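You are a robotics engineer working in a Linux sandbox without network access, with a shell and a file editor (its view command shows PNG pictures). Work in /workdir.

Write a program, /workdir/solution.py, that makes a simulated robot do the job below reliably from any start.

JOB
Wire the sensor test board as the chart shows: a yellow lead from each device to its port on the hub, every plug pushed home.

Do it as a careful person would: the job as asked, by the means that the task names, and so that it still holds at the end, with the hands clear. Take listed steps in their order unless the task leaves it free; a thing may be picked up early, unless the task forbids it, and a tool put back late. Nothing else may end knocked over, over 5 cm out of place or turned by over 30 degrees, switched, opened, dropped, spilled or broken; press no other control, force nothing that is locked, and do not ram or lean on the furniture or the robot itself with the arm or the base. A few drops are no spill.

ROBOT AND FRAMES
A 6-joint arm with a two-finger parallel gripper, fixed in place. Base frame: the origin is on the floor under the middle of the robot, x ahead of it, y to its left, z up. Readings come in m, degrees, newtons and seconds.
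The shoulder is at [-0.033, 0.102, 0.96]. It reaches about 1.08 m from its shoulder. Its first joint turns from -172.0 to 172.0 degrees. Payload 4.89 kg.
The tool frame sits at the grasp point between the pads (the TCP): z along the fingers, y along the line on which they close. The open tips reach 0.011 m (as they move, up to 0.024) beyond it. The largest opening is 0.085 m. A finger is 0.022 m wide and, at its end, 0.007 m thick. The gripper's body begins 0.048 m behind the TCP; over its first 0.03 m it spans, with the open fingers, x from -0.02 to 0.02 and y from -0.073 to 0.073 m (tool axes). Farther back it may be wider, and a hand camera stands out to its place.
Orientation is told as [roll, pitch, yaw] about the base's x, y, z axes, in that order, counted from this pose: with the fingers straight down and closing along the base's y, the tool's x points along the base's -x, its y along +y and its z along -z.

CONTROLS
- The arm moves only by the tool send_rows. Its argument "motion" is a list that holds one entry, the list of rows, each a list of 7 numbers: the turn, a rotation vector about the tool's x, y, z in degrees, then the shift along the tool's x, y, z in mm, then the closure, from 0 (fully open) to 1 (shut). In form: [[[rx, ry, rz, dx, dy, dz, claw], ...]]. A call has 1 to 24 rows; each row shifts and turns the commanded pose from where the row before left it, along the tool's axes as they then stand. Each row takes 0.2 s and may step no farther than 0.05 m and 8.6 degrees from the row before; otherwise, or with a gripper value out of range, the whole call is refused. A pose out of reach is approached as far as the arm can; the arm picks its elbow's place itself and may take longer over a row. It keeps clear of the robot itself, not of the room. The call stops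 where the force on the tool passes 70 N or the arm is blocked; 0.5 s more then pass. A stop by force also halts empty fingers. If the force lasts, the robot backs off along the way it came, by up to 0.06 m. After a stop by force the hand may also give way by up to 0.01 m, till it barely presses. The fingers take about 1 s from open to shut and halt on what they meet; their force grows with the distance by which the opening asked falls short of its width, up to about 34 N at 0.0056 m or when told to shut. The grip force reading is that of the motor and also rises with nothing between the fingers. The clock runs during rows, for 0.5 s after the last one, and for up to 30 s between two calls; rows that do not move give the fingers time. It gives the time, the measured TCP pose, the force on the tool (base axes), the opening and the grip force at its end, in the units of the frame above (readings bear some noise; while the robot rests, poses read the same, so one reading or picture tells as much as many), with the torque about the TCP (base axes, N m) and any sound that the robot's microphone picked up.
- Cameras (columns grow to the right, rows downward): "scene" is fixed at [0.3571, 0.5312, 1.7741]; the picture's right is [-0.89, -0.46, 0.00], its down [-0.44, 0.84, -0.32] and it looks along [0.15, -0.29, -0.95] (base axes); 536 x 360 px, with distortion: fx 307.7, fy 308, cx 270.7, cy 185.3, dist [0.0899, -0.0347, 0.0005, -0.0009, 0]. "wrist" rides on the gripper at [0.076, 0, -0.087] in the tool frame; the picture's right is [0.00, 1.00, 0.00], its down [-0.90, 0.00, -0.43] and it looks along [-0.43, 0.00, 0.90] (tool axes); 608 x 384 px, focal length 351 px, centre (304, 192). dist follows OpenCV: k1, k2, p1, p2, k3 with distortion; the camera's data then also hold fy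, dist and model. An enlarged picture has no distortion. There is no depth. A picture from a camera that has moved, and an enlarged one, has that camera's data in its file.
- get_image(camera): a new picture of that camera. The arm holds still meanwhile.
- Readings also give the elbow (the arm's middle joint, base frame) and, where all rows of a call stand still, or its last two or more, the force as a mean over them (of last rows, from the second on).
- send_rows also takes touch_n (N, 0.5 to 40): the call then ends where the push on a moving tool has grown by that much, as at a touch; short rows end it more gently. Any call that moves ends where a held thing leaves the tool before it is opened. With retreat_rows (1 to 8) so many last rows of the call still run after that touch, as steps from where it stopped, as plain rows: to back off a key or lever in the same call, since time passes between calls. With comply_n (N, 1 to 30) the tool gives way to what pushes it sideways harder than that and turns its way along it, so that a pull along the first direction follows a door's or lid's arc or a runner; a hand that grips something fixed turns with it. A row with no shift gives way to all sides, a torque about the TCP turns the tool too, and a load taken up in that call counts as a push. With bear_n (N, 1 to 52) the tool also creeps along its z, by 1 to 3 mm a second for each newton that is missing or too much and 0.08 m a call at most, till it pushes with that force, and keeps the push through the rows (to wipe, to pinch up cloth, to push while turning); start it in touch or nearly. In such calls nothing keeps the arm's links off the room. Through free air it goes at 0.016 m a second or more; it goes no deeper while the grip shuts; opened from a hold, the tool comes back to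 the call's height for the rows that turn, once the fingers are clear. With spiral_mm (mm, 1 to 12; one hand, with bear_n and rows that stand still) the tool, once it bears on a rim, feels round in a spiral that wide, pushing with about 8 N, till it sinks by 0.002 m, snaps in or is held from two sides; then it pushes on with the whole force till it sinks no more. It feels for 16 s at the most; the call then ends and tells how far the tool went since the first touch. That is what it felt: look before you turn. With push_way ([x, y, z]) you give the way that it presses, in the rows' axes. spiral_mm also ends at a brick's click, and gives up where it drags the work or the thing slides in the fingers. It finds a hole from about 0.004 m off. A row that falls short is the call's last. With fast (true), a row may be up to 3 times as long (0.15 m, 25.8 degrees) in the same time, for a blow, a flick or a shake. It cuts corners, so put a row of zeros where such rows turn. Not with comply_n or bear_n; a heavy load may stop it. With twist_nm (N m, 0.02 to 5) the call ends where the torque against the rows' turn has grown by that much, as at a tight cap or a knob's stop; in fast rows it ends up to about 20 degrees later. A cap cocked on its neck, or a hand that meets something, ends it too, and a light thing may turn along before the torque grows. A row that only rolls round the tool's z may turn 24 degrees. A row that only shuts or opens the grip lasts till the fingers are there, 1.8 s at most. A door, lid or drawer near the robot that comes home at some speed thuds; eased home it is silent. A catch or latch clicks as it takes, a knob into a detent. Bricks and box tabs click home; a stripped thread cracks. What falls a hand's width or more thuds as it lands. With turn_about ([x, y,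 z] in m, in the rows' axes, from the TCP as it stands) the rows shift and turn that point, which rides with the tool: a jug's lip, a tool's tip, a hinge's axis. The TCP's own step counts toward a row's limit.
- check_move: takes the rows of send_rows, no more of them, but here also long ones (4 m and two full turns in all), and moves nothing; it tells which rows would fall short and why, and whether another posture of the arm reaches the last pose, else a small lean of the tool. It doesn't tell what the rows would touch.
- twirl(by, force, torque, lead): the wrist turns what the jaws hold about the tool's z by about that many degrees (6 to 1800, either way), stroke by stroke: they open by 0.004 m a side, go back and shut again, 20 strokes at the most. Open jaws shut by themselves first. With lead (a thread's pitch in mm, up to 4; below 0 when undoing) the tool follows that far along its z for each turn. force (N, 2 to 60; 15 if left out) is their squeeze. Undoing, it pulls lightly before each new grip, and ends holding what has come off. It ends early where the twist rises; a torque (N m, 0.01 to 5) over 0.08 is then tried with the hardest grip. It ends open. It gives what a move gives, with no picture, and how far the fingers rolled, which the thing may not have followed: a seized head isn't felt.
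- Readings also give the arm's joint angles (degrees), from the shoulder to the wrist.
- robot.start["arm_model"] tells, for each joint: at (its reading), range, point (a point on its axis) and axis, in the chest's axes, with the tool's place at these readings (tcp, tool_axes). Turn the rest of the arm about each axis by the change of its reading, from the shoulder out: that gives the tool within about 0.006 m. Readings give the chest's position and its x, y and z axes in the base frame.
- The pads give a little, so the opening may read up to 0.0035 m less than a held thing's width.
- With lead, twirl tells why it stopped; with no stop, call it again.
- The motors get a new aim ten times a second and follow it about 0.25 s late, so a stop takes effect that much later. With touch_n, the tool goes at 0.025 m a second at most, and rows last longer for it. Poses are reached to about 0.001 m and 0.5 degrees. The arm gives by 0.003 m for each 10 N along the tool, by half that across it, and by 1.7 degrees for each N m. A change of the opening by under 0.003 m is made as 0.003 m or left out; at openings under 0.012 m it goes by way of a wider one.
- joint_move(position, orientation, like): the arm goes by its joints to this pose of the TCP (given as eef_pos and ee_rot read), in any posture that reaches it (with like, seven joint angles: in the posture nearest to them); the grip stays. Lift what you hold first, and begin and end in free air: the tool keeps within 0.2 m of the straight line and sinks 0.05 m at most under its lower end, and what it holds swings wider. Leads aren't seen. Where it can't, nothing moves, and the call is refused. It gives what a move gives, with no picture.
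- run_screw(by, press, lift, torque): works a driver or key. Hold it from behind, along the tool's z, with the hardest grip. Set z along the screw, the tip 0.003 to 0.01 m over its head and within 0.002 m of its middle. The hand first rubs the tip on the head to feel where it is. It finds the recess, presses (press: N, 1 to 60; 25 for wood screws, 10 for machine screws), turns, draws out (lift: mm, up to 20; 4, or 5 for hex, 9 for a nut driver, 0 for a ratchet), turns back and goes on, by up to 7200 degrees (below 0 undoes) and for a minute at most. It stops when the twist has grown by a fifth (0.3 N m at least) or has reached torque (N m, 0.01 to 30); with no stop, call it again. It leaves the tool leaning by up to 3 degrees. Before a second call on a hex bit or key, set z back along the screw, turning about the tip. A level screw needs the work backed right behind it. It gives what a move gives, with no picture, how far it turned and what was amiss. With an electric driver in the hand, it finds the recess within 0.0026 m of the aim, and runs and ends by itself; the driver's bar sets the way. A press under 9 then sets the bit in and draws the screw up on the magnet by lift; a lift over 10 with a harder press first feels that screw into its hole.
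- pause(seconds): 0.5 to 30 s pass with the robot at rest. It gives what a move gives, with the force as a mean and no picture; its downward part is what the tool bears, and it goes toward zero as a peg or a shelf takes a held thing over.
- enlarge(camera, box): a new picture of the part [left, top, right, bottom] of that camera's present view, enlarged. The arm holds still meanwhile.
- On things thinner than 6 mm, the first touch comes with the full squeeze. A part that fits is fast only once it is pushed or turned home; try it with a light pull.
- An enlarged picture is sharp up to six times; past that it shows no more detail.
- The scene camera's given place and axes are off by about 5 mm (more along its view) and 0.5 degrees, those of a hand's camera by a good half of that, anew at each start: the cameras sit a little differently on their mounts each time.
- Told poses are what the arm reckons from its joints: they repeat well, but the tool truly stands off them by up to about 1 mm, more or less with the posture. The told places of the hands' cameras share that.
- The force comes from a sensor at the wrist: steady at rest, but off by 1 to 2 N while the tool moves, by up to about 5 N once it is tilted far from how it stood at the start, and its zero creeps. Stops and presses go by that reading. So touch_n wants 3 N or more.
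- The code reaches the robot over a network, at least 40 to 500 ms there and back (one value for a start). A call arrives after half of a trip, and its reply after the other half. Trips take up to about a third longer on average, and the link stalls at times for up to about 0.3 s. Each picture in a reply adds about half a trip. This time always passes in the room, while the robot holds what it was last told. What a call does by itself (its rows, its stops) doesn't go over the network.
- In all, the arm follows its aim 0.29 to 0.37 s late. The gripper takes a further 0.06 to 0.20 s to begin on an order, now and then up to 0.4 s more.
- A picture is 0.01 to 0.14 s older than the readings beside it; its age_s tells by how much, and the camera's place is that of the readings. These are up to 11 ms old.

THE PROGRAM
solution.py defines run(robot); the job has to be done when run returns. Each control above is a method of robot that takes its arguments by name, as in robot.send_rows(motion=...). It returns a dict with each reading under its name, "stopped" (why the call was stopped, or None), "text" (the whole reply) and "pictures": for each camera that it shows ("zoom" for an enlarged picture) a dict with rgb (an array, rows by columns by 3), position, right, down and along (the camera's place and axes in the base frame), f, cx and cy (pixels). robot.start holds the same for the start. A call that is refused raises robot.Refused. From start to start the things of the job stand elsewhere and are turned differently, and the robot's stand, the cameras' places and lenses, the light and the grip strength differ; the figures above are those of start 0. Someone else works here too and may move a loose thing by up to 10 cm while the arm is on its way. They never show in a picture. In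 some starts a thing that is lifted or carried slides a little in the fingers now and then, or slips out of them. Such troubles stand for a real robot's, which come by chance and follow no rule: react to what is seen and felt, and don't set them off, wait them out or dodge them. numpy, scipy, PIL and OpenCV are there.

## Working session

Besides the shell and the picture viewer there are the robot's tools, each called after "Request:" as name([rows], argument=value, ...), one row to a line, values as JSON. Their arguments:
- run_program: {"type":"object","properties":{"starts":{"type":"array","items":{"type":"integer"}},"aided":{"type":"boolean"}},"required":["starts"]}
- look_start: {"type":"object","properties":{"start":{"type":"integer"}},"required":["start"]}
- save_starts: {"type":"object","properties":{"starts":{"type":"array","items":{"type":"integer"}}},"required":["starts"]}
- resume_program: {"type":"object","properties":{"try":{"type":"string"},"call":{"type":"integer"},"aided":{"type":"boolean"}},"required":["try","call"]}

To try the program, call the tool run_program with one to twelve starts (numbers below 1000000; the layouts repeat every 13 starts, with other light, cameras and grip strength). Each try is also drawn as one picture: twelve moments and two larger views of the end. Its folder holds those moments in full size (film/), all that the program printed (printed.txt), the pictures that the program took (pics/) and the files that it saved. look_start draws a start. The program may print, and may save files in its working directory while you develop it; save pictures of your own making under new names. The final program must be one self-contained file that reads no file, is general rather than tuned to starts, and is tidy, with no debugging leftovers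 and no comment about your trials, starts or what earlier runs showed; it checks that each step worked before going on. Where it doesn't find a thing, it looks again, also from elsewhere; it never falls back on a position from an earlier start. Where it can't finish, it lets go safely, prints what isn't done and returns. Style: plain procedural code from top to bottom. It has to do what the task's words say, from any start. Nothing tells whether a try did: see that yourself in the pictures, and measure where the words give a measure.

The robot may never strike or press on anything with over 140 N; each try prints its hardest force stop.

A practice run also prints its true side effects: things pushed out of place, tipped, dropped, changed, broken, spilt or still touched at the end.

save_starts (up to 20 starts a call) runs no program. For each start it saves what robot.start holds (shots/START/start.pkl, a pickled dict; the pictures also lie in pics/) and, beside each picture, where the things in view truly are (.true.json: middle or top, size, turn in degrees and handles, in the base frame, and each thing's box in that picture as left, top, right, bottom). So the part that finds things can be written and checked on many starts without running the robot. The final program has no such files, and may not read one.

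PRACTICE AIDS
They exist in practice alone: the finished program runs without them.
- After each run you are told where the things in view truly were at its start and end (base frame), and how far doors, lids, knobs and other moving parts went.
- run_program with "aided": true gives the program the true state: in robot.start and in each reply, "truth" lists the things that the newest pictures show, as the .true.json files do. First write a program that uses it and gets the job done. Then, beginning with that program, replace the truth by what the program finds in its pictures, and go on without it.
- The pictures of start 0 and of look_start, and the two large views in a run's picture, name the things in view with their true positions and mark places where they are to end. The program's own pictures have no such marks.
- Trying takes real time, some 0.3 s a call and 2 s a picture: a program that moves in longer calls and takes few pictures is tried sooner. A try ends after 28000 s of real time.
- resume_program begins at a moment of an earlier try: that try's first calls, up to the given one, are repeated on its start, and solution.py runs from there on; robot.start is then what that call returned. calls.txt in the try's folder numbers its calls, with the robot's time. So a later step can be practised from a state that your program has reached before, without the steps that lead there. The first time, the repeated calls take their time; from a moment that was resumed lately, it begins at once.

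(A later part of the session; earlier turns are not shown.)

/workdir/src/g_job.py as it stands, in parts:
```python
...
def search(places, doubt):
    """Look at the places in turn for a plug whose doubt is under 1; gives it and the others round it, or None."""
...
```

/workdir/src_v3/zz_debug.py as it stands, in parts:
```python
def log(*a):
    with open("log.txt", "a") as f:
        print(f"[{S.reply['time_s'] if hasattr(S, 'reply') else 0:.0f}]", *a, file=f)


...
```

View /workdir/v/m.png

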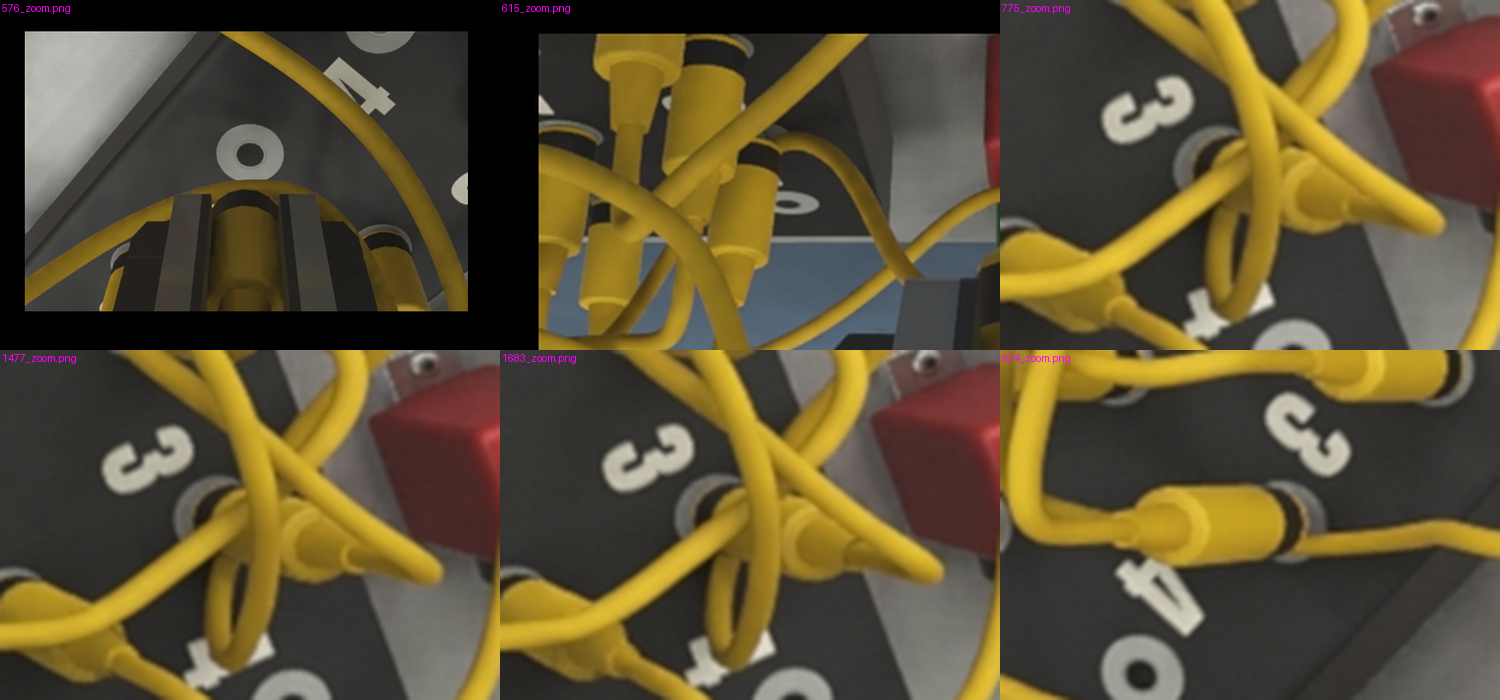

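```bash
cd /workdir && cat > t19.py <<'E'
import glob,re,numpy as np,collections
H=collections.Counter(); odd=[]
for f in sorted(glob.glob('runs/02[3-9]*/log.txt')+glob.glob('runs/03*/log.txt')):
    L=[l.strip() for l in open(f)]
    for i,l in enumerate(L):
        if re.match(r'\[\d+\] (touch|NOTE probe)',l) and 'snap' in l: odd.append((f[5:-8],l,'SNAP AT TOUCH'))
        if '] pushed' in l:
            z=float(re.search(r'([-0-9.]+) *\] *(snap|NOSNAP|.*)$',l).group(1))
            p=[x for x in L[:i] if re.match(r'\[\d+\] (touch|NOTE probe)',x)][-1]
            t=float(re.findall(r'([-0-9.]+) *\]',p)[-1]); sn='NOSNAP' not in l
            ins=[x for x in L[:i] if '] insert' in x][-1]
            nxt=[x for x in L[i+1:i+5] if 'SHOULDER' in x or 'caught' in x]
            H[(sn,round((t-z)*2)/2)]+=1
            if not sn or t-z<3.6: odd.append((f[5:-8],l.split()[0],ins.split('insert')[1][:40],t,z,round(t-z,1),sn,[x.split('] ',1)[1] for x in nxt]))
for sn in (True,False): print(sn,sorted((k[1],v) for k,v in H.items() if k[0]==sn))
for o in odd: print(*o)
E
python3 t19.py | cut -c1-170
```

```text
True [(-4190.0, 1), (-4136.5, 1), (-4038.0, 1), (-3944.0, 1), (-3915.5, 1), (-3886.0, 1), (-3861.0, 1), (-3837.5, 1), (-3751.0, 1), (-3646.0, 1), (-3601.5, 1), (-3587.5, 
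False [(-3538.0, 1), (-3509.5, 1), (-3434.0, 1), (-3092.0, 1), (-3055.0, 1), (-3022.5, 1), (-2987.5, 1), (-2949.5, 1), (-2916.5, 1), (-2880.5, 1), (-2866.0, 1), (-2850.0,
023_start6 [82]  1 0.07 [ 90. -35.  -0.] 5.2 82.0 -76.8 True []
023_start6 [126]  BELT 0.24 [ 90. -40.  -0.] 5.1 126.0 -120.9 True []
023_start6 [184]  8 0.13 [-70. -35.  -0.] 5.4 184.0 -178.6 True []
023_start6 [226]  GATE 0.05 [-40. -35.   0.] 4.8 226.0 -221.2 True []
023_start6 [280]  5 0.4 [ 60. -35.  -0.] 4.8 280.0 -275.2 True []
023_start6 [364]  5 0.61 [30.  0.  0.] 3.0 364.0 -361.0 True []
023_start6 [404]  NEST B 0.35 [150. -35.   0.] 4.1 404.0 -399.9 True []
023_start6 [459]  READY 0.26 [-160.  -30.    0.] 5.0 459.0 -454.0 True []
023_start6 [484]  7 0.34 [-80.   0.   0.] 5.6 484.0 -478.4 True []
023_start6 [522]  READY 0.21 [130. -35.   0.] 4.9 522.0 -517.1 True []
023_start6 [573]  CLAMP 0.19 [-40. -35.   0.] 4.4 573.0 -568.6 True []
023_start6 [603]  2 0.37 [-100.    0.    0.] 8.3 603.0 -594.7 True []
023_start6 [644]  CLAMP 0.06 [ 60. -25.  -0.] 3.5 644.0 -640.5 True []
023_start6 [717]  NEST A 0.4 [120. -35.  -0.] 5.1 717.0 -711.9 True []
023_start6 [741]  3 0.74 [130.   0.   0.] 6.1 741.0 -734.9 True []
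023_start6 [780]  NEST A 0.18 [-90. -35.  -0.] 4.4 780.0 -775.6 True []
023_start7 [84]  1 0.33 [100. -45.   0.] 5.7 84.0 -78.3 False []
023_start7 [103]  1 0.37 [ 50. -43.   0.] 4.8 103.0 -98.2 False ['NOTE caught [-7.2  3.9]', 'SHOULDER snap 0.0542']
023_start7 [157]  BELT 0.24 [ 90. -40.  -0.] 7.0 157.0 -150.0 False []
023_start7 [176]  BELT 0.25 [140. -36.   0.] 5.7 176.0 -170.3 True []
023_start7 [235]  8 0.1 [-70. -35.   0.] 4.8 235.0 -230.2 True []
023_start7 [276]  GATE 0.05 [-40. -40.   0.] 3.4 276.0 -272.6 True []
023_start7 [332]  5 0.54 [ 70. -40.   0.] 5.5 332.0 -326.5 True []
023_start7 [386]  NEST B 0.57 [-130.  -45.    0.] 9.3 386.0 -376.7 False []
023_start7 [411]  NEST B 0.69 [140. -41.   0.] 5.1 411.0 -405.9 False ['NOTE caught [-7.3  7.2]', 'SHOULDER snap 0.056']
023_start7 [477]  READY 0.3 [-120.  -30.    0.] 5.2 477.0 -471.8 True []
023_start7 [544]  READY 0.21 [130. -35.   0.] 4.1 544.0 -539.9 True []
023_start7 [598]  CLAMP 0.15 [-30. -35.   0.] 5.1 598.0 -592.9 True []
023_start7 [624]  2 0.37 [-100.    0.    0.] 7.2 624.0 -616.8 True []
023_start7 [662]  CLAMP 0.18 [ 90. -30.   0.] 5.2 662.0 -656.8 True []
023_start7 [736]  NEST A 0.23 [160. -30.   0.] 4.8 736.0 -731.2 True []
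023_start7 [761]  3 0.69 [130.   0.   0.] 5.6 761.0 -755.4 False []
023_start7 [781]  3 0.78 [50.  2.  0.] 5.1 781.0 -775.9 True []
023_start7 [850]  NEST A 0.15 [-110.  -25.    0.] 5.8 850.0 -844.2 False []
023_start7 [869]  NEST A 0.27 [-60. -25.   0.] 5.9 869.0 -863.1 True []
023_start7 [946]  8 0.42 [-90.   0.   0.] 7.4 946.0 -938.6 True []
023_start7 [989]  GATE 0.06 [-40. -40.   0.] 4.8 989.0 -984.2 True []
023_start7 [1068]  AIR 0.18 [ 50. -30.   0.] 6.2 1068.0 -1061.8 False []
023_start7 [1087]  AIR 0.39 [  0. -30.   0.] 5.4 1087.0 -1081.6 True []
023_start7 [1185]  AIR 0.06 [-50. -45.   0.] 4.4 1185.0 -1180.6 True []
023_start7 [2016]  NEST B 0.3 [120. -25.   0.] 5.2 2016.0 -2010.8 True []
023_start7 [2042]  5 0.81 [50.  0.  0.] 2.7 2042.0 -2039.3 True []
023_start8 [93]  1 0.07 [110. -35.  -0.] 5.2 93.0 -87.8 True []
023_start8 [142]  BELT 0.2 [110. -35.   0.] 4.5 142.0 -137.5 True []
023_start8 [208]  8 0.09 [-60. -35.   0.] 5.0 208.0 -203.0 True []
023_start8 [255]  GATE 0.05 [-40. -35.   0.] 4.7 255.0 -250.3 True []
023_start8 [317]  5 0.45 [ 70. -35.   0.] 5.1 317.0 -311.9 True []
023_start8 [365]  NEST B 0.23 [160. -35.   0.] 5.0 365.0 -360.0 True []
023_start8 [428]  READY 0.29 [-160.  -35.    0.] 4.6 428.0 -423.4 True []
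023_start8 [457]  7 0.34 [-80.   0.   0.] 3.9 457.0 -453.1 True []
023_start8 [502]  READY 0.25 [130. -40.   0.] 5.0 502.0 -497.0 True []
023_start8 [561]  CLAMP 0.38 [-70. -35.   0.] 4.9 561.0 -556.1 True []
023_start8 [590]  2 0.37 [-100.    0.    0.] 5.8 590.0 -584.2 True []
023_start8 [674]  CLAMP 0.16 [ 80. -45.  -0.] 5.6 674.0 -668.4 True []
023_start8 [732]  NEST A 0.31 [160. -35.  -0.] 4.5 732.0 -727.5 True []
023_start8 [760]  3 0.74 [130.   0.   0.] 2.1 760.0 -757.9 True []
023_start8 [805]  NEST A 0.22 [-80. -45.   0.] 5.0 805.0 -800.0 True []
023_start8 [866]  AIR 0.51 [-10. -45.   0.] 4.1 866.0 -861.9 True []
023_start8 [895]  6 0.83 [50.  0.  0.] 6.8 895.0 -888.2 True []
023_start8 [934]  AIR 0.05 [-50. -40.  -0.] 4.5 934.0 -929.5 True []
023_start9 [91]  1 0.07 [100. -35.   0.] 5.2 91.0 -85.8 True []
023_start9 [136]  BELT 0.2 [110. -35.  -0.] 4.4 136.0 -131.6 True []
023_start9 [197]  8 0.13 [-70. -35.  -0.] 5.2 197.0 -191.8 True []
023_start9 [242]  GATE 0.05 [-40. -35.   0.] 4.3 242.0 -237.7 True []
023_start9 [301]  5 0.71 [ 70. -45.   0.] 4.8 301.0 -296.2 True []
023_start9 [346]  NEST B 0.14 [180. -25.   0.] 5.4 346.0 -340.6 True []
023_start9 [406]  READY 0.29 [-160.  -35.    0.] 4.8 406.0 -401.2 True []
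023_start9 [433]  7 0.34 [-80.   0.   0.] 5.7 433.0 -427.3 True []
023_start9 [476]  READY 0.18 [130. -30.   0.] 3.1 476.0 -472.9 True []
023_start9 [534]  CLAMP 0.19 [-30. -35.   0.] 4.3 534.0 -529.7 True []
023_start9 [560]  2 0.36 [-100.    0.    0.] 5.6 560.0 -554.4 True []
023_start9 [600]  CLAMP 0.06 [ 60. -25.   0.] 3.8 600.0 -596.2 True []
023_start9 [656]  NEST A 0.25 [160. -35.   0.] 4.8 656.0 -651.2 True []
023_start9 [682]  3 0.69 [130.   0.   0.] 6.1 682.0 -675.9 False []
023_start9 [703]  3 0.77 [50.  2.  0.] 1.5 703.0 -701.5 True []
023_start9 [778]  NEST A 0.18 [-90. -35.   0.] 5.1 778.0 -772.9 False []
023_start9 [798]  NEST A 0.45 [-40. -33.  -0.] 4.8 798.0 -793.2 True []
023_start9 [881]  AIR 0.26 [ 20. -45.   0.] 5.3 881.0 -875.7 True []
023_start9 [907]  6 0.83 [50.  0.  0.] 6.3 907.0 -900.7 True []
023_start9 [945]  AIR 0.06 [-50. -45.  -0.] 4.8 945.0 -940.2 True []
024_start10 [89]  1 0.07 [110. -35.  -0.] 5.2 89.0 -83.8 True []
024_start10 [137]  BELT 0.2 [110. -35.  -0.] 5.7 137.0 -131.3 True []
024_start10 [196]  8 0.1 [-70. -35.   0.] 5.0 196.0 -191.0 True []
024_start10 [246]  GATE 0.05 [-40. -35.   0.] 5.0 246.0 -241.0 True []
024_start10 [323]  5 0.51 [ 70. -35.   0.] 9.8 323.0 -313.2 True []
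024_start10 [367]  NEST B 0.87 [-120.  -45.    0.] 5.0 367.0 -362.0 True []
024_start10 [417]  READY 0.3 [-120.  -30.    0.] 4.2 417.0 -412.8 True []
024_start10 [443]  7 0.34 [-80.   0.   0.] 2.7 443.0 -440.3 True []
024_start10 [487]  READY 0.21 [130. -35.   0.] 5.3 487.0 -481.7 True []
024_start10 [543]  CLAMP 0.15 [-20. -35.  -0.] 5.1 543.0 -537.9 True []
024_start10 [570]  2 0.36 [-100.    0.    0.] 6.0 570.0 -564.0 True []
024_start10 [613]  CLAMP 0.07 [ 50. -35.   0.] 5.3 613.0 -607.7 True []
024_start10 [666]  NEST A 0.42 [120. -35.   0.] 4.7 666.0 -661.3 True []
024_start10 [692]  3 0.71 [130.   0.   0.] 6.1 692.0 -685.9 True []
024_start10 [741]  NEST A 0.18 [-90. -35.   0.] 4.4 741.0 -736.6 True []
024_start10 [820]  AIR 0.22 [ 60. -35.   0.] 5.6 820.0 -814.4 True []
024_start10 [846]  6 0.87 [50.  0.  0.] 5.8 846.0 -840.2 True []
024_start11 [91]  1 0.07 [100. -35.   0.] 4.3 91.0 -86.7 True []
024_start11 [149]  BELT 0.2 [110. -35.   0.] 4.6 149.0 -144.4 True []
024_start11 [212]  8 0.1 [-70. -35.   0.] 4.9 212.0 -207.1 True []
024_start11 [263]  GATE 0.06 [-40. -45.   0.] 4.6 263.0 -258.4 True []
024_start11 [323]  5 0.51 [ 70. -35.   0.] 5.0 323.0 -318.0 True []
024_start11 [377]  NEST B 0.21 [170. -35.  -0.] 5.0 377.0 -372.0 True []
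024_start11 [438]  READY 0.3 [-120.  -30.    0.] 4.6 438.0 -433.4 True []
024_start11 [464]  7 0.33 [-80.   0.   0.] 6.3 464.0 -457.7 True []
024_start11 [510]  READY 0.21 [130. -35.   0.] 4.8 510.0 -505.2 True []
024_start11 [569]  CLAMP 0.15 [-50. -30.   0.] 4.7 569.0 -564.3 True []
024_start11 [596]  2 0.36 [-100.    0.    0.] 6.1 596.0 -589.9 True []
024_start11 [642]  CLAMP 0.11 [ 70. -40.   0.] 5.2 642.0 -636.8 True []
024_start11 [726]  NEST A 0.27 [160. -35.   0.] 4.6 726.0 -721.4 True []
024_start11 [753]  3 0.71 [130.   0.   0.] 6.4 753.0 -746.6 True []
024_start11 [800]  NEST A 0.2 [-90. -40.  -0.] 5.9 800.0 -794.1 True []
024_start11 [885]  AIR 0.2 [ 60. -35.  -0.] 4.8 885.0 -880.2 True []
024_start11 [911]  6 0.82 [50.  0.  0.] 5.1 911.0 -905.9 True []
024_start11 [958]  AIR 0.06 [-50. -45.   0.] 4.5 958.0 -953.5 True []
024_start6 [90]  1 0.07 [ 80. -35.   0.] 5.2 90.0 -84.8 True []
024_start6 [156]  BELT 0.16 [120. -25.   0.] 10.1 156.0 -145.9 False ['NOTE caught [-6.3  8.8]', 'SHOULDER  0.0373']
024_start6 [232]  BELT 0.24 [ 90. -40.  -0.] 4.9 232.0 -227.1 True []
024_start6 [309]  8 0.16 [-80. -35.  -0.] 5.2 309.0 -303.8 True []
024_start6 [356]  GATE 0.05 [-40. -35.   0.] 5.1 356.0 -350.9 True []
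024_start6 [609]  5 0.5 [ 70. -40.   0.] 5.7 609.0 -603.3 True []
024_start6 [656]  NEST B 0.35 [150. -35.   0.] 5.0 656.0 -651.0 True []
024_start6 [730]  READY 0.27 [-160.  -30.    0.] 5.4 730.0 -724.6 True []
024_start6 [756]  7 0.34 [-80.   0.   0.] 4.6 756.0 -751.4 True []
024_start6 [799]  READY 0.25 [130. -40.   0.] 5.1 799.0 -793.9 True []
024_start6 [868]  CLAMP 0.26 [-60. -40.   0.] 4.8 868.0 -863.2 True []
024_start6 [892]  2 0.36 [-100.    0.    0.] 6.2 892.0 -885.8 True []
024_start6 [963]  CLAMP 0.06 [ 60. -25.   0.] 7.1 963.0 -955.9 False ['NOTE caught [-9.3  4.8]', 'SHOULDER  0.0573']
024_start6 [998]  CLAMP 0.16 [10.  0.  0.] 7.2 998.0 -990.8 True []
024_start6 [1155]  NEST A 0.23 [160. -25.   0.] 5.2 1155.0 -1149.8 True []
024_start6 [1180]  3 0.67 [130.   0.   0.] 5.5 1180.0 -1174.5 True []
024_start6 [1224]  NEST A 0.2 [-90. -40.   0.] 4.9 1224.0 -1219.1 True []
024_start6 [1341]  AIR 0.2 [ 60. -35.  -0.] 8.4 1341.0 -1332.6 False ['NOTE caught [-7.4 -3.3]']
024_start6 [1376]  AIR 0.74 [-30. -35.   0.] 9.0 1376.0 -1367.0 False ['NOTE caught [-4.2  0.1]']
024_start6 [1397]  AIR 1.89 [-60. -37.   0.] 7.5 1397.0 -1389.5 False ['NOTE caught [-0.1  1.7]']
024_start6 [1419]  AIR 2.16 [-130.  -31.    0.] 6.8 1419.0 -1412.2 False ['NOTE caught [-0.2 -0.1]']
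024_start6 [1442]  AIR 2.01 [-20. -29.   0.] 6.8 1442.0 -1435.2 False ['NOTE caught [-0.8  0.6]']
024_start6 [1465]  AIR 3.35 [-130.  -35.    0.] 6.7 1465.0 -1458.3 False ['NOTE caught [-0.4 -0.2]']
024_start6 [1504]  AIR 3.35 [-60. -31.  -0.] 7.7 1504.0 -1496.3 False ['NOTE caught [-0.2  0.9]']
024_start6 [1535]  AIR 4.42 [-30. -33.   0.] 9.3 1535.0 -1525.7 False ['NOTE caught [-1.6  1.1]']
024_start6 [1558]  AIR 4.56 [-130.  -33.    0.] 4.9 1558.0 -1553.1 False ['NOTE caught [-0.4 -0.1]']
024_start6 [1697]  AIR 0.17 [ 50. -25.   0.] 5.7 1697.0 -1691.3 True []
024_start6 [1721]  6 0.87 [50.  0.  0.] 6.9 1721.0 -1714.1 True []
024_start6 [1762]  AIR 0.05 [-50. -40.  -0.] 5.0 1762.0 -1757.0 True []
024_start6 [2110]  BELT 0.31 [120. -30.   0.] 5.9 2110.0 -2104.1 True []
024_start6 [2135]  1 0.82 [130.   0.   0.] 4.7 2135.0 -2130.3 True []
024_start6 [2196]  BELT 0.46 [150. -45.   0.] 4.7 2196.0 -2191.3 True []
024_start7 [87]  1 0.33 [100. -45.   0.] 5.2 87.0 -81.8 True []
024_start7 [142]  BELT 0.24 [ 90. -40.   0.] 5.8 142.0 -136.2 False ['NOTE caught [-7.9  5.2]', 'SHOULDER snap 0.054']
024_start7 [213]  8 0.1 [-70. -35.  -0.] 5.2 213.0 -207.8 True []
024_start7 [261]  GATE 0.05 [-40. -40.   0.] 4.8 261.0 -256.2 True []
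024_start7 [319]  5 0.56 [ 70. -40.  -0.] 5.6 319.0 -313.4 True []
024_start7 [364]  NEST B 0.57 [-130.  -45.    0.] 4.7 364.0 -359.3 True []
024_start7 [412]  READY 0.3 [-120.  -30.    0.] 4.9 412.0 -407.1 True []
024_start7 [436]  7 0.33 [-80.   0.   0.] 3.9 436.0 -432.1 True []
024_start7 [485]  READY 0.25 [130. -40.   0.] 5.5 485.0 -479.5 True []
024_start7 [539]  CLAMP 0.17 [-30. -35.   0.] 4.6 539.0 -534.4 True []
024_start7 [738]  CLAMP 0.14 [-30. -35.   0.] 7.6 738.0 -730.4 True []
024_start7 [764]  2 0.37 [-100.    0.    0.] 6.7 764.0 -757.3 True []
024_start7 [858]  2 0.37 [-100.    0.    0.] 5.0 858.0 -853.0 True []
024_start7 [903]  CLAMP 0.21 [ 90. -45.   0.] 5.0 903.0 -898.0 True []
024_start7 [1083]  NEST A 0.86 [140. -45.   0.] 5.3 1083.0 -1077.7 True []
024_start7 [1110]  3 0.75 [130.   0.   0.] 1.7 1110.0 -1108.3 True []
024_start7 [1156]  NEST A 0.2 [-90. -40.  -0.] 5.3 1156.0 -1150.7 True []
024_start7 [1654]  AIR 0.14 [ 20. -45.  -0.] 4.9 1654.0 -1649.1 True []
024_start7 [1679]  6 0.75 [50.  0.  0.] 6.7 1679.0 -1672.3 False ['NOTE caught [-7.4  5.5]', 'SHOULDER snap 0.0546']
024_start7 [1771]  AIR 0.06 [-50. -45.  -0.] 4.9 1771.0 -1766.1 True []
026_start100 [90]  1 0.07 [100. -35.   0.] 5.2 90.0 -84.8 True []
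026_start100 [154]  BELT 0.18 [110. -30.   0.] 5.2 154.0 -148.8 True []
026_start100 [208]  8 0.12 [-70. -35.   0.] 5.7 208.0 -202.3 True []
026_start100 [302]  GATE 0.22 [-90. -35.   0.] 4.7 302.0 -297.3 True []
026_start100 [358]  5 0.7 [ 70. -45.  -0.] 5.9 358.0 -352.1 True []
026_start100 [420]  NEST B 0.14 [180. -25.   0.] 4.6 420.0 -415.4 True []
026_start100 [476]  READY 0.3 [-120.  -30.    0.] 5.5 476.0 -470.5 True []
026_start100 [496]  7 0.33 [-80.   0.   0.] 2.1 496.0 -493.9 True []
026_start100 [555]  READY 0.16 [130. -25.   0.] 5.0 555.0 -550.0 True []
026_start100 [637]  CLAMP 0.17 [-30. -35.   0.] 5.5 637.0 -631.5 True []
026_start100 [658]  2 0.36 [-100.    0.    0.] 2.9 658.0 -655.1 True []
026_start100 [704]  CLAMP 0.16 [ 80. -45.  -0.] 6.2 704.0 -697.8 True []
026_start100 [784]  NEST A 0.24 [160. -35.   0.] 6.1 784.0 -777.9 True []
026_start100 [804]  3 0.67 [130.   0.   0.] 5.8 804.0 -798.2 True []
026_start100 [912]  3 0.75 [130.   0.   0.] 3.9 912.0 -908.1 True []
026_start100 [1367]  NEST A 0.23 [160. -30.   0.] 4.9 1367.0 -1362.1 False ['NOTE caught [-8.4  6.7]', 'SHOULDER snap 0.0574']
026_start100 [1400]  3 0.69 [130.   0.   0.] 3.9 1400.0 -1396.1 True []
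026_start100 [1500]  3 0.61 [170.   0.   0.] 5.3 1500.0 -1494.7 True []
026_start12 [93]  1 0.07 [110. -35.   0.] 5.1 93.0 -87.9 True []
026_start12 [162]  BELT 0.2 [110. -35.  -0.] 5.0 162.0 -157.0 True []
026_start12 [219]  8 0.12 [-70. -35.   0.] 5.6 219.0 -213.4 True []
026_start12 [279]  GATE 0.05 [-40. -35.   0.] 5.3 279.0 -273.7 True []
026_start12 [336]  5 0.51 [ 70. -35.   0.] 5.4 336.0 -330.6 True []
026_start12 [395]  NEST B 0.43 [150. -45.   0.] 5.5 395.0 -389.5 True []
026_start12 [452]  READY 0.3 [-120.  -30.    0.] 5.8 452.0 -446.2 True []
026_start12 [472]  7 0.34 [-80.   0.   0.] 6.4 472.0 -465.6 True []
026_start12 [527]  READY 0.21 [130. -35.   0.] 5.5 527.0 -521.5 True []
026_start12 [586]  CLAMP 0.15 [-20. -35.   0.] 4.9 586.0 -581.1 True []
026_start12 [608]  2 0.36 [-100.    0.    0.] 5.6 608.0 -602.4 True []
026_start12 [659]  CLAMP 0.06 [ 50. -25.   0.] 4.8 659.0 -654.2 True []
026_start12 [713]  NEST A 0.47 [150. -40.   0.] 5.7 713.0 -707.3 True []
026_start12 [735]  3 0.71 [130.   0.   0.] 3.8 735.0 -731.2 True []
026_start12 [785]  NEST A 0.2 [-90. -40.   0.] 5.5 785.0 -779.5 True []
026_start12 [875]  AIR 0.32 [ 20. -45.  -0.] 5.5 875.0 -869.5 True []
< truncated lines 204-401 >
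...120. -45.   0.] 5.5 502.0 -496.5 True []
029_start202 [554]  CLAMP 0.15 [-30. -30.  -0.] 5.8 554.0 -548.2 True []
029_start202 [574]  2 0.36 [-100.    0.    0.] 4.5 574.0 -569.5 True []
029_start202 [623]  CLAMP 0.13 [ 80. -25.   0.] 6.1 623.0 -616.9 False ['NOTE caught [-6.  8.]', 'SHOULDER snap 0.0542']
029_start202 [689]  NEST A 0.42 [150. -40.   0.] 6.2 689.0 -682.8 True []
029_start202 [709]  3 0.71 [130.   0.   0.] 5.5 709.0 -703.5 True []
029_start202 [755]  NEST A 0.18 [-90. -35.   0.] 6.3 755.0 -748.7 True []
029_start202 [834]  AIR 0.32 [ 20. -45.  -0.] 6.3 834.0 -827.7 True []
029_start202 [853]  6 0.87 [50.  0.  0.] 3.8 853.0 -849.2 True []
029_start202 [898]  AIR 0.06 [-50. -45.  -0.] 5.9 898.0 -892.1 True []
029_start203 [79]  1 0.07 [100. -35.   0.] 5.4 79.0 -73.6 True []
029_start203 [126]  BELT 0.24 [ 90. -40.   0.] 5.4 126.0 -120.6 True []
029_start203 [175]  8 0.14 [-80. -35.  -0.] 4.9 175.0 -170.1 True []
029_start203 [223]  GATE 0.06 [-40. -45.  -0.] 5.2 223.0 -217.8 True []
029_start203 [270]  5 0.45 [ 60. -35.  -0.] 5.2 270.0 -264.8 True []
029_start203 [320]  NEST B 0.31 [160. -45.   0.] 5.3 320.0 -314.7 True []
029_start203 [373]  READY 0.3 [-160.  -35.    0.] 5.1 373.0 -367.9 True []
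029_start203 [393]  7 0.34 [-80.   0.   0.] 4.3 393.0 -388.7 True []
029_start203 [436]  READY 0.21 [130. -35.   0.] 5.3 436.0 -430.7 True []
029_start203 [485]  CLAMP 0.36 [-70. -35.  -0.] 4.9 485.0 -480.1 True []
029_start203 [505]  2 0.36 [-100.    0.    0.] 4.9 505.0 -500.1 False ['NOTE caught [-7.7  7.3]', 'SHOULDER  0.0565']
029_start203 [542]  2 0.78 [-50.   0.   0.] 5.0 542.0 -537.0 True []
029_start203 [741]  2 0.74 [-50.  -3.   0.] 5.7 741.0 -735.3 True []
029_start203 [782]  CLAMP 0.15 [ 80. -40.   0.] 5.7 782.0 -776.3 True []
029_start203 [854]  NEST A 0.27 [160. -35.   0.] 4.8 854.0 -849.2 True []
029_start203 [873]  3 0.71 [130.   0.   0.] 5.7 873.0 -867.3 True []
029_start203 [918]  NEST A 0.16 [-100.  -30.    0.] 5.5 918.0 -912.5 True []
029_start203 [991]  AIR 0.48 [-10. -45.  -0.] 5.2 991.0 -985.8 True []
029_start203 [1010]  6 0.82 [50.  0.  0.] 4.3 1010.0 -1005.7 True []
029_start203 [1052]  AIR 0.05 [-50. -40.   0.] 5.1 1052.0 -1046.9 True []
029_start204 [104]  1 0.07 [100. -35.   0.] 5.6 104.0 -98.4 True []
029_start204 [174]  BELT 0.18 [110. -30.   0.] 5.6 174.0 -168.4 True []
029_start204 [238]  8 0.12 [-70. -35.  -0.] 5.6 238.0 -232.4 True []
029_start204 [306]  GATE 0.05 [-40. -30.   0.] 5.8 306.0 -300.2 True []
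029_start204 [368]  5 0.7 [ 70. -45.  -0.] 5.5 368.0 -362.5 True []
029_start204 [440]  NEST B 0.25 [170. -40.   0.] 5.7 440.0 -434.3 True []
029_start204 [504]  READY 0.31 [-120.  -30.    0.] 5.4 504.0 -498.6 True []
029_start204 [526]  7 0.34 [-80.   0.   0.] 4.8 526.0 -521.2 True []
029_start204 [585]  READY 0.21 [130. -35.   0.] 5.1 585.0 -579.9 True []
029_start204 [646]  CLAMP 0.17 [-30. -35.   0.] 5.4 646.0 -640.6 True []
029_start204 [668]  2 0.36 [-100.    0.    0.] 6.8 668.0 -661.2 True []
029_start204 [724]  CLAMP 0.11 [ 70. -40.   0.] 6.4 724.0 -717.6 True []
029_start204 [922]  NEST A 1.24 [180. -34.   0.] 6.3 922.0 -915.7 True []
029_start204 [945]  3 0.67 [130.   0.   0.] 5.9 945.0 -939.1 True []
029_start204 [1008]  NEST A 0.2 [-90. -40.   0.] 6.2 1008.0 -1001.8 True []
029_start204 [1100]  AIR 0.2 [ 60. -35.  -0.] 5.0 1100.0 -1095.0 True []
029_start204 [1122]  6 0.82 [50.  0.  0.] 4.5 1122.0 -1117.5 True []
029_start204 [1180]  AIR 0.06 [-50. -45.  -0.] 5.7 1180.0 -1174.3 True []
029_start205 [96]  1 0.07 [110. -35.   0.] 5.3 96.0 -90.7 True []
029_start205 [157]  BELT 0.2 [110. -35.   0.] 5.0 157.0 -152.0 True []
029_start205 [216]  8 0.1 [-70. -35.   0.] 5.5 216.0 -210.5 True []
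029_start205 [274]  GATE 0.05 [-40. -35.   0.] 5.5 274.0 -268.5 True []
029_start205 [372]  5 1.01 [ 20. -43.  -0.] 6.8 372.0 -365.2 True []
029_start205 [432]  NEST B 0.85 [-120.  -45.    0.] 5.3 432.0 -426.7 True []
029_start205 [487]  READY 0.3 [-120.  -30.    0.] 5.9 487.0 -481.1 True []
029_start205 [509]  7 0.34 [-80.   0.   0.] 4.5 509.0 -504.5 True []
029_start205 [562]  READY 0.25 [130. -40.  -0.] 5.3 562.0 -556.7 True []
029_start205 [623]  CLAMP 0.15 [-20. -35.   0.] 5.2 623.0 -617.8 True []
029_start205 [646]  2 0.36 [-100.    0.    0.] 6.9 646.0 -639.1 True []
029_start205 [701]  CLAMP 0.06 [ 50. -25.   0.] 4.7 701.0 -696.3 True []
029_start205 [758]  NEST A 0.3 [150. -30.   0.] 5.3 758.0 -752.7 True []
029_start205 [781]  3 0.71 [130.   0.   0.] 5.9 781.0 -775.1 True []
029_start205 [833]  NEST A 0.22 [-80. -45.   0.] 5.1 833.0 -827.9 True []
029_start205 [920]  AIR 0.22 [ 60. -35.  -0.] 5.3 920.0 -914.7 True []
029_start205 [941]  6 0.87 [50.  0.  0.] 7.3 941.0 -933.7 True []
029_start205 [994]  AIR 0.06 [-50. -45.   0.] 4.9 994.0 -989.1 True []
029_start206 [90]  1 0.07 [100. -35.   0.] 4.9 90.0 -85.1 True []
029_start206 [150]  BELT 0.2 [110. -35.   0.] 5.0 150.0 -145.0 True []
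029_start206 [206]  8 0.1 [-70. -35.  -0.] 4.8 206.0 -201.2 True []
029_start206 [260]  GATE 0.06 [-40. -45.   0.] 4.9 260.0 -255.1 True []
029_start206 [314]  5 0.5 [ 70. -35.   0.] 4.6 314.0 -309.4 True []
029_start206 [368]  NEST B 0.21 [170. -35.  -0.] 4.9 368.0 -363.1 True []
029_start206 [428]  READY 0.3 [-120.  -30.    0.] 5.4 428.0 -422.6 True []
029_start206 [449]  7 0.33 [-80.   0.   0.] 4.0 449.0 -445.0 True []
029_start206 [499]  READY 0.21 [130. -35.   0.] 5.8 499.0 -493.2 True []
029_start206 [558]  CLAMP 0.15 [-50. -30.  -0.] 4.3 558.0 -553.7 True []
029_start206 [579]  2 0.37 [-100.    0.    0.] 4.8 579.0 -574.2 True []
029_start206 [632]  CLAMP 0.06 [ 60. -25.  -0.] 5.7 632.0 -626.3 True []
029_start206 [719]  1 0.68 [130.   0.   0.] 3.3 719.0 -715.7 True ['TROUBLE the lead is caught']
029_start206 [951]  1 0.38 [100.   0.   0.] 5.7 951.0 -945.3 False ['NOTE caught [-8.1  5.2]', 'SHOULDER  0.0578']
029_start206 [1457]  5 0.31 [120.   0.   0.] 4.1 1457.0 -1452.9 True []
029_start206 [1550]  NEST B 0.14 [170. -25.   0.] 6.4 1550.0 -1543.6 True []
029_start206 [2096]  NEST A 0.26 [160. -35.   0.] 5.3 2096.0 -2090.7 True []
029_start206 [2119]  3 0.63 [130.   0.   0.] 3.8 2119.0 -2115.2 True []
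029_start206 [2174]  NEST A 0.18 [-90. -35.   0.] 5.5 2174.0 -2168.5 True []
029_start206 [2284]  AIR 0.23 [ 20. -40.   0.] 5.5 2284.0 -2278.5 True []
029_start206 [2305]  6 0.81 [50.  0.  0.] 4.6 2305.0 -2300.4 True []
029_start206 [2359]  AIR 0.05 [-50. -40.   0.] 5.2 2359.0 -2353.8 True []
029_start206 [2511]  BELT 0.29 [120. -30.   0.] 5.3 2511.0 -2505.7 True []
029_start206 [2532]  1 0.76 [130.   0.   0.] 4.4 2532.0 -2527.6 True []
029_start206 [2621]  BELT 0.37 [160. -40.   0.] 4.7 2621.0 -2616.3 True []
029_start206 [2705]  5 0.9 [50.  0.  0.] 6.2 2705.0 -2698.8 False ['NOTE caught [-7.1  6.4]', 'SHOULDER  0.0573']
029_start206 [2820]  5 1.55 [10.  8.  0.] 7.4 2820.0 -2812.6 False []
029_start206 [2843]  5 1.69 [90.  4.  0.] 6.8 2843.0 -2836.2 False []
029_start206 [2872]  5 1.93 [-130.    2.    0.] 6.1 2872.0 -2865.9 False ['NOTE caught [-6.9  6.3]', 'SHOULDER snap 0.0565']
029_start206 [2975]  NEST B 0.26 [170. -40.   0.] 5.2 2975.0 -2969.8 True []
033_start301 [201]  1 0.33 [110. -45.  -0.] 5.7 201.0 -195.3 True []
033_start301 [264]  BELT 0.2 [110. -35.   0.] 5.5 264.0 -258.5 True []
033_start301 [344]  8 0.12 [-70. -35.   0.] 6.6 344.0 -337.4 True []
033_start301 [406]  GATE 0.05 [-40. -25.   0.] 6.1 406.0 -399.9 True []
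033_start301 [582]  5 0.45 [ 70. -35.   0.] 6.2 582.0 -575.8 True []
033_start301 [740]  NEST B 0.39 [150. -45.   0.] 5.1 740.0 -734.9 True []
033_start301 [825]  READY 0.34 [-150.  -35.   -0.] 5.5 825.0 -819.5 True []
033_start301 [846]  7 0.35 [-80.   0.   0.] 4.8 846.0 -841.2 True []
033_start301 [898]  READY 0.21 [130. -35.   0.] 5.4 898.0 -892.6 True []
033_start301 [980]  CLAMP 0.15 [-20. -30.  -0.] 5.6 980.0 -974.4 True []
033_start301 [1000]  2 0.36 [-100.    0.    0.] 5.1 1000.0 -994.9 True []
033_start301 [1056]  CLAMP 0.06 [ 50. -25.  -0.] 4.8 1056.0 -1051.2 True []
033_start301 [1137]  NEST A 0.38 [150. -45.   0.] 5.8 1137.0 -1131.2 True []
033_start301 [1157]  3 0.71 [130.   0.   0.] 5.1 1157.0 -1151.9 True []
033_start301 [1219]  NEST A 0.2 [-90. -40.  -0.] 5.0 1219.0 -1214.0 True []
033_start301 [1338]  AIR 0.23 [ 20. -40.   0.] 5.7 1338.0 -1332.3 True []
033_start301 [1358]  6 0.82 [50.  0.  0.] 5.6 1358.0 -1352.4 True []
033_start301 [1408]  AIR 0.06 [-50. -45.   0.] 5.9 1408.0 -1402.1 True []
033_start302 [104]  1 0.07 [100. -35.   0.] 5.2 104.0 -98.8 True []
033_start302 [178]  BELT 0.2 [110. -35.  -0.] 4.9 178.0 -173.1 True []
033_start302 [356]  8 0.16 [-60. -40.   0.] 4.7 356.0 -351.3 True []
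033_start302 [452]  GATE 0.05 [-40. -40.   0.] 4.3 452.0 -447.7 True []
033_start302 [548]  5 0.4 [ 70. -30.  -0.] 5.5 548.0 -542.5 True []
033_start302 [619]  NEST B 0.45 [150. -35.   0.] 4.9 619.0 -614.1 True []
033_start302 [716]  READY 0.3 [-120.  -30.    0.] 5.2 716.0 -710.8 True []
033_start302 [740]  7 0.34 [-80.   0.   0.] 3.9 740.0 -736.1 True []
033_start302 [806]  READY 0.3 [130. -45.  -0.] 5.5 806.0 -800.5 True []
033_start302 [904]  CLAMP 0.15 [-20. -35.  -0.] 5.2 904.0 -898.8 True []
033_start302 [929]  2 0.37 [-100.    0.    0.] 6.4 929.0 -922.6 False ['NOTE caught [-7.3  5.6]', 'SHOULDER  0.0574']
033_start302 [977]  2 0.78 [-50.   0.   0.] 5.7 977.0 -971.3 True []
033_start302 [1043]  CLAMP 0.09 [ 50. -45.  -0.] 5.0 1043.0 -1038.0 True []
033_start302 [1136]  NEST A 0.85 [140. -45.   0.] 5.4 1136.0 -1130.6 True []
033_start302 [1161]  3 0.71 [130.   0.   0.] 6.3 1161.0 -1154.7 True []
033_start302 [1226]  NEST A 0.22 [-80. -45.   0.] 5.8 1226.0 -1220.2 True []
033_start302 [1367]  AIR 0.2 [ 60. -35.   0.] 4.8 1367.0 -1362.2 True []
033_start302 [1495]  AIR 0.41 [ 30. -45.   0.] 5.3 1495.0 -1489.7 True []
033_start302 [1522]  6 0.89 [130.   0.   0.] 4.8 1522.0 -1517.2 True []
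033_start302 [1587]  AIR 0.05 [-50. -35.   0.] 4.5 1587.0 -1582.5 True []
033_start303 [183]  1 0.05 [ 80. -25.   0.] 4.9 183.0 -178.1 True []
033_start303 [263]  BELT 0.2 [110. -35.   0.] 5.5 263.0 -257.5 True []
033_start303 [346]  8 0.1 [-70. -35.  -0.] 5.8 346.0 -340.2 True []
033_start303 [413]  GATE 0.05 [-40. -35.   0.] 5.1 413.0 -407.9 True []
033_start303 [614]  5 0.7 [ 70. -45.   0.] 4.9 614.0 -609.1 True []
033_start303 [675]  NEST B 0.3 [170. -45.   0.] 5.4 675.0 -669.6 True []
033_start303 [759]  READY 0.3 [-120.  -30.    0.] 6.3 759.0 -752.7 True []
033_start303 [779]  7 0.33 [-80.   0.   0.] 4.2 779.0 -774.8 True []
033_start303 [836]  READY 0.3 [130. -45.   0.] 5.4 836.0 -830.6 True []
033_start303 [920]  CLAMP 0.17 [-30. -35.   0.] 5.1 920.0 -914.9 True []
033_start303 [941]  2 0.36 [-100.    0.    0.] 3.4 941.0 -937.6 True []
033_start303 [996]  CLAMP 0.18 [ 90. -30.   0.] 6.2 996.0 -989.8 True []
033_start303 [1114]  NEST A 0.26 [160. -35.   0.] 5.5 1114.0 -1108.5 True []
033_start303 [1135]  3 0.71 [130.   0.   0.] 3.8 1135.0 -1131.2 False ['NOTE caught [-9.5  5.3]', 'SHOULDER snap 0.057']
033_start303 [1203]  NEST A 0.2 [-90. -40.   0.] 5.4 1203.0 -1197.6 True []
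033_start304 [89]  1 0.13 [110. -40.   0.] 5.6 89.0 -83.4 True []
033_start304 [151]  BELT 0.2 [110. -35.  -0.] 5.5 151.0 -145.5 True []
033_start304 [213]  8 0.16 [-80. -35.  -0.] 5.8 213.0 -207.2 True []
033_start304 [278]  GATE 0.05 [-40. -35.   0.] 5.7 278.0 -272.3 True []
033_start304 [337]  5 0.68 [110. -45.  -0.] 5.6 337.0 -331.4 True []
033_start304 [392]  NEST B 0.86 [-120.  -45.    0.] 5.4 392.0 -386.6 True []
033_start304 [632]  READY 0.36 [-110.  -30.    0.] 4.6 632.0 -627.4 True []
033_start304 [653]  7 0.35 [-80.   0.   0.] 4.2 653.0 -648.8 True []
033_start304 [707]  READY 0.2 [130. -35.   0.] 4.8 707.0 -702.2 True []
033_start304 [797]  CLAMP 0.15 [-30. -30.  -0.] 4.9 797.0 -792.1 True []
033_start304 [818]  2 0.36 [-100.    0.    0.] 4.0 818.0 -814.0 True []
033_start304 [874]  CLAMP 0.06 [ 50. -30.   0.] 5.4 874.0 -868.6 True []
033_start304 [954]  NEST A 0.85 [140. -45.   0.] 5.7 954.0 -948.3 True []
033_start304 [976]  3 0.71 [130.   0.   0.] 5.4 976.0 -970.6 False ['NOTE caught [-9.1  5.9]', 'SHOULDER snap 0.0538']
033_start304 [1042]  NEST A 0.16 [-100.  -30.    0.] 5.0 1042.0 -1037.0 True []
033_start304 [1128]  AIR 0.21 [ 60. -35.   0.] 5.8 1128.0 -1122.2 True []
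033_start304 [1241]  AIR 0.18 [ 20. -45.  -0.] 5.5 1241.0 -1235.5 True []
033_start304 [1262]  6 0.78 [50.  0.  0.] 4.3 1262.0 -1257.7 True []
033_start304 [1331]  AIR 0.06 [-50. -45.  -0.] 5.3 1331.0 -1325.7 True []
033_start305 [82]  1 0.07 [ 80. -35.   0.] 5.8 82.0 -76.2 True []
033_start305 [149]  BELT 0.3 [130. -45.   0.] 5.2 149.0 -143.8 True []
033_start305 [309]  8 0.1 [-70. -35.   0.] 5.2 309.0 -303.8 True []
033_start305 [400]  GATE 0.05 [-40. -25.   0.] 6.6 400.0 -393.4 True []
033_start305 [480]  5 0.45 [ 60. -35.  -0.] 5.1 480.0 -474.9 True []
033_start305 [627]  NEST B 0.17 [160. -25.   0.] 4.8 627.0 -622.2 True []
033_start305 [710]  READY 0.27 [-160.  -30.    0.] 5.2 710.0 -704.8 True []
033_start305 [731]  7 0.34 [-80.   0.   0.] 5.2 731.0 -725.8 True []
033_start305 [790]  READY 0.21 [130. -35.   0.] 5.2 790.0 -784.8 True []
033_start305 [869]  CLAMP 0.26 [-60. -40.   0.] 5.5 869.0 -863.5 True []
033_start305 [889]  2 0.36 [-100.    0.    0.] 5.4 889.0 -883.6 True []
033_start305 [942]  CLAMP 0.06 [ 60. -25.  -0.] 4.1 942.0 -937.9 True []
033_start305 [1056]  NEST A 0.3 [150. -30.   0.] 5.8 1056.0 -1050.2 True []
033_start305 [1076]  3 0.71 [130.   0.   0.] 4.5 1076.0 -1071.5 True []
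033_start305 [1133]  NEST A 0.22 [-80. -45.   0.] 5.8 1133.0 -1127.2 True []
033_start305 [1250]  AIR 0.24 [ 20. -45.  -0.] 5.5 1250.0 -1244.5 True []
033_start305 [1269]  6 0.82 [50.  0.  0.] 4.2 1269.0 -1264.8 True []
033_start305 [1319]  AIR 0.06 [-50. -45.  -0.] 5.8 1319.0 -1313.2 True []
033_start306 [91]  1 0.33 [100. -45.   0.] 5.9 91.0 -85.1 True []
033_start306 [288]  1 0.03 [110.   0.   0.] 6.6 288.0 -281.4 True []
033_start306 [359]  BELT 0.24 [ 90. -40.   0.] 5.5 359.0 -353.5 True []
033_start306 [444]  8 0.1 [-70. -35.  -0.] 5.1 444.0 -438.9 True []
033_start306 [508]  GATE 0.05 [-40. -35.   0.] 5.2 508.0 -502.8 True []
033_start306 [592]  5 0.57 [ 70. -40.  -0.] 5.7 592.0 -586.3 True []
033_start306 [653]  NEST B 0.57 [-130.  -45.    0.] 6.1 653.0 -646.9 True []
033_start306 [734]  READY 0.3 [-120.  -30.    0.] 5.4 734.0 -728.6 True []
033_start306 [755]  7 0.33 [-80.   0.   0.] 4.4 755.0 -750.6 True []
033_start306 [812]  READY 0.31 [120. -45.   0.] 5.3 812.0 -806.7 True []
033_start306 [900]  CLAMP 0.15 [-30. -30.  -0.] 6.1 900.0 -893.9 True []
033_start306 [922]  2 0.36 [-100.    0.    0.] 3.8 922.0 -918.2 True []
033_start306 [979]  CLAMP 0.18 [ 90. -30.   0.] 6.8 979.0 -972.2 False ['NOTE caught [-8.  7.]', 'SHOULDER snap 0.0528']
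033_start306 [1289]  NEST A 0.52 [150. -40.   0.] 5.7 1289.0 -1283.3 True []
033_start306 [1310]  3 0.75 [130.   0.   0.] 4.8 1310.0 -1305.2 True []
033_start306 [1368]  NEST A 0.2 [-90. -40.  -0.] 5.6 1368.0 -1362.4 True []
```

```bash
cd /workdir && cat > t19.py <<'E'
import glob,re,numpy as np,collections,sys
H=collections.Counter(); odd=[]
vec=lambda l:[float(x) for x in re.findall(r'\[([^\]]*)\]',l)[1].split()]
for f in sorted(sum((glob.glob(f'runs/{a}*/log.txt') for a in sys.argv[1:]),[])):
    L=[l.strip() for l in open(f)]
    for i,l in enumerate(L):
        if '] pushed' in l:
            z=vec(l)[2]
            p=[x for x in L[:i] if re.match(r'\[\d+\] (touch|NOTE probe)',x)][-1]
            t=vec(p)[2]; sn='NOSNAP' not in l
            ins=[x for x in L[:i] if '] insert' in x][-1]
            up=abs(vec(ins)[1])<12
            nxt=[x.split('SHOULDER')[1] for x in L[i+1:i+5] if 'SHOULDER' in x]
            H[(sn,up,round(t-z))]+=1
            if nxt or (sn and t-z<2.6): odd.append((f[5:-8].replace('_start','/'),l.split()[0],'U' if up else 's',t,z,'snap' if sn else 'no',*nxt))
for sn in (True,False):
  for up in (False,True): print('snap',sn,'upright',up,sorted((k[2],v) for k,v in H.items() if k[:2]==(sn,up)))
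print('; '.join(' '.join(map(str,o)) for o in odd[:70]))
E
python3 t19.py '02[3-9]' 033
```

```text
snap True upright False [(3, 3), (4, 86), (5, 231), (6, 43), (7, 26), (8, 14), (9, 2), (10, 1)]
snap True upright True [(2, 1), (4, 22), (5, 84), (6, 15), (7, 1), (8, 6), (9, 3), (10, 1)]
snap False upright False [(0, 2), (1, 8), (2, 5), (3, 3), (4, 1), (5, 1), (6, 3), (7, 2), (8, 3), (9, 1), (12, 1)]
snap False upright True [(0, 10), (1, 2), (2, 12), (3, 4), (4, 2), (5, 1)]
023/7 [103] s 4.8 3.4 no  snap 0.0542; 023/7 [411] s 5.1 3.2 no  snap 0.056; 024/6 [156] s 10.1 6.5 no   0.0373; 024/6 [963] s 7.1 5.8 no   0.0573; 024/7 [142] s 5.8 -1.1 no  snap 0.054; 024/7 [1679] U 6.7 4.4 no  snap 0.0546; 026/100 [1367] s 4.9 1.9 no  snap 0.0574; 026/6 [592] U 4.2 2.5 no   0.0585; 028/13 [2143] s 5.4 2.4 no  snap 0.0571; 028/14 [964] U 7.0 2.8 no   0.0579; 028/14 [1009] U 6.1 2.5 no   0.0572; 028/14 [1102] U 7.2 4.5 no  snap 0.0552; 028/14 [1472] s 5.8 0.2 no   0.0575; 028/14 [1826] s 5.7 -0.8 no  snap 0.0538; 028/15 [1252] U 4.2 2.3 snap; 028/15 [3440] s 5.8 3.9 no   0.0577; 028/15 [3544] U 6.0 3.1 no   0.0573; 029/201 [143] s 6.5 3.1 no  snap 0.0586; 029/201 [992] s 5.3 4.1 no  snap 0.0543; 029/202 [623] s 6.1 4.3 no  snap 0.0542; 029/203 [505] U 4.9 2.5 no   0.0565; 029/206 [951] U 5.7 3.2 no   0.0578; 029/206 [2705] U 6.2 3.8 no   0.0573; 029/206 [2872] U 6.1 4.5 no  snap 0.0565; 033/302 [929] U 6.4 4.2 no   0.0574; 033/303 [1135] U 3.8 2.2 no  snap 0.057; 033/304 [976] U 5.4 2.8 no  snap 0.0538; 033/306 [979] s 6.8 -0.3 no  snap 0.0528
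```

```bash
cd /workdir && cat > t20.py <<'E'
import glob,re,numpy as np,collections,sys
R=[]
vec=lambda l:[float(x) for x in re.findall(r'\[([^\]]*)\]',l)[1].split()]
for f in sorted(sum((glob.glob(f'runs/{a}*/log.txt') for a in sys.argv[1:]),[])):
    L=[l.strip() for l in open(f)]
    for i,l in enumerate(L):
        if '] pushed' in l and 'NOSNAP' not in l:
            z=vec(l)[2]
            t=vec([x for x in L[:i] if re.match(r'\[\d+\] (touch|NOTE probe)',x)][-1])[2]
            ins=[x for x in L[:i] if '] insert' in x][-1]
            R.append((f[5:-8].replace('_start','/'),l.split()[0],ins.split('insert ')[1][:6],abs(vec(ins)[1])<12,t,z))
for up in (True,False):
    Z=np.array([r[5] for r in R if r[3]==up]); print(up,len(Z),np.round(np.percentile(Z,[1,10,50,90,99]),1))
    print('; '.join(' '.join(map(str,r[:3]+r[4:])) for r in R if r[3]==up and (r[5]>1.7 or r[4]-r[5]<3.7)))
E
python3 t20.py '02[6-9]' 033
```

```text
True 99 [-4.5 -1.5 -0.5  1.3  2.5]
028/13 [1677] 2 0.37 7.5 2.9; 028/13 [3608] 6 0.76 6.5 1.8; 028/15 [1252] 2 0.37 4.2 2.3; 028/15 [3493] CLAMP  7.2 2.5
False 296 [-2.3 -0.6  0.4  1.   1.7]
028/15 [2236] NEST A 7.3 2.3; 033/305 [942] CLAMP  4.1 0.5
```

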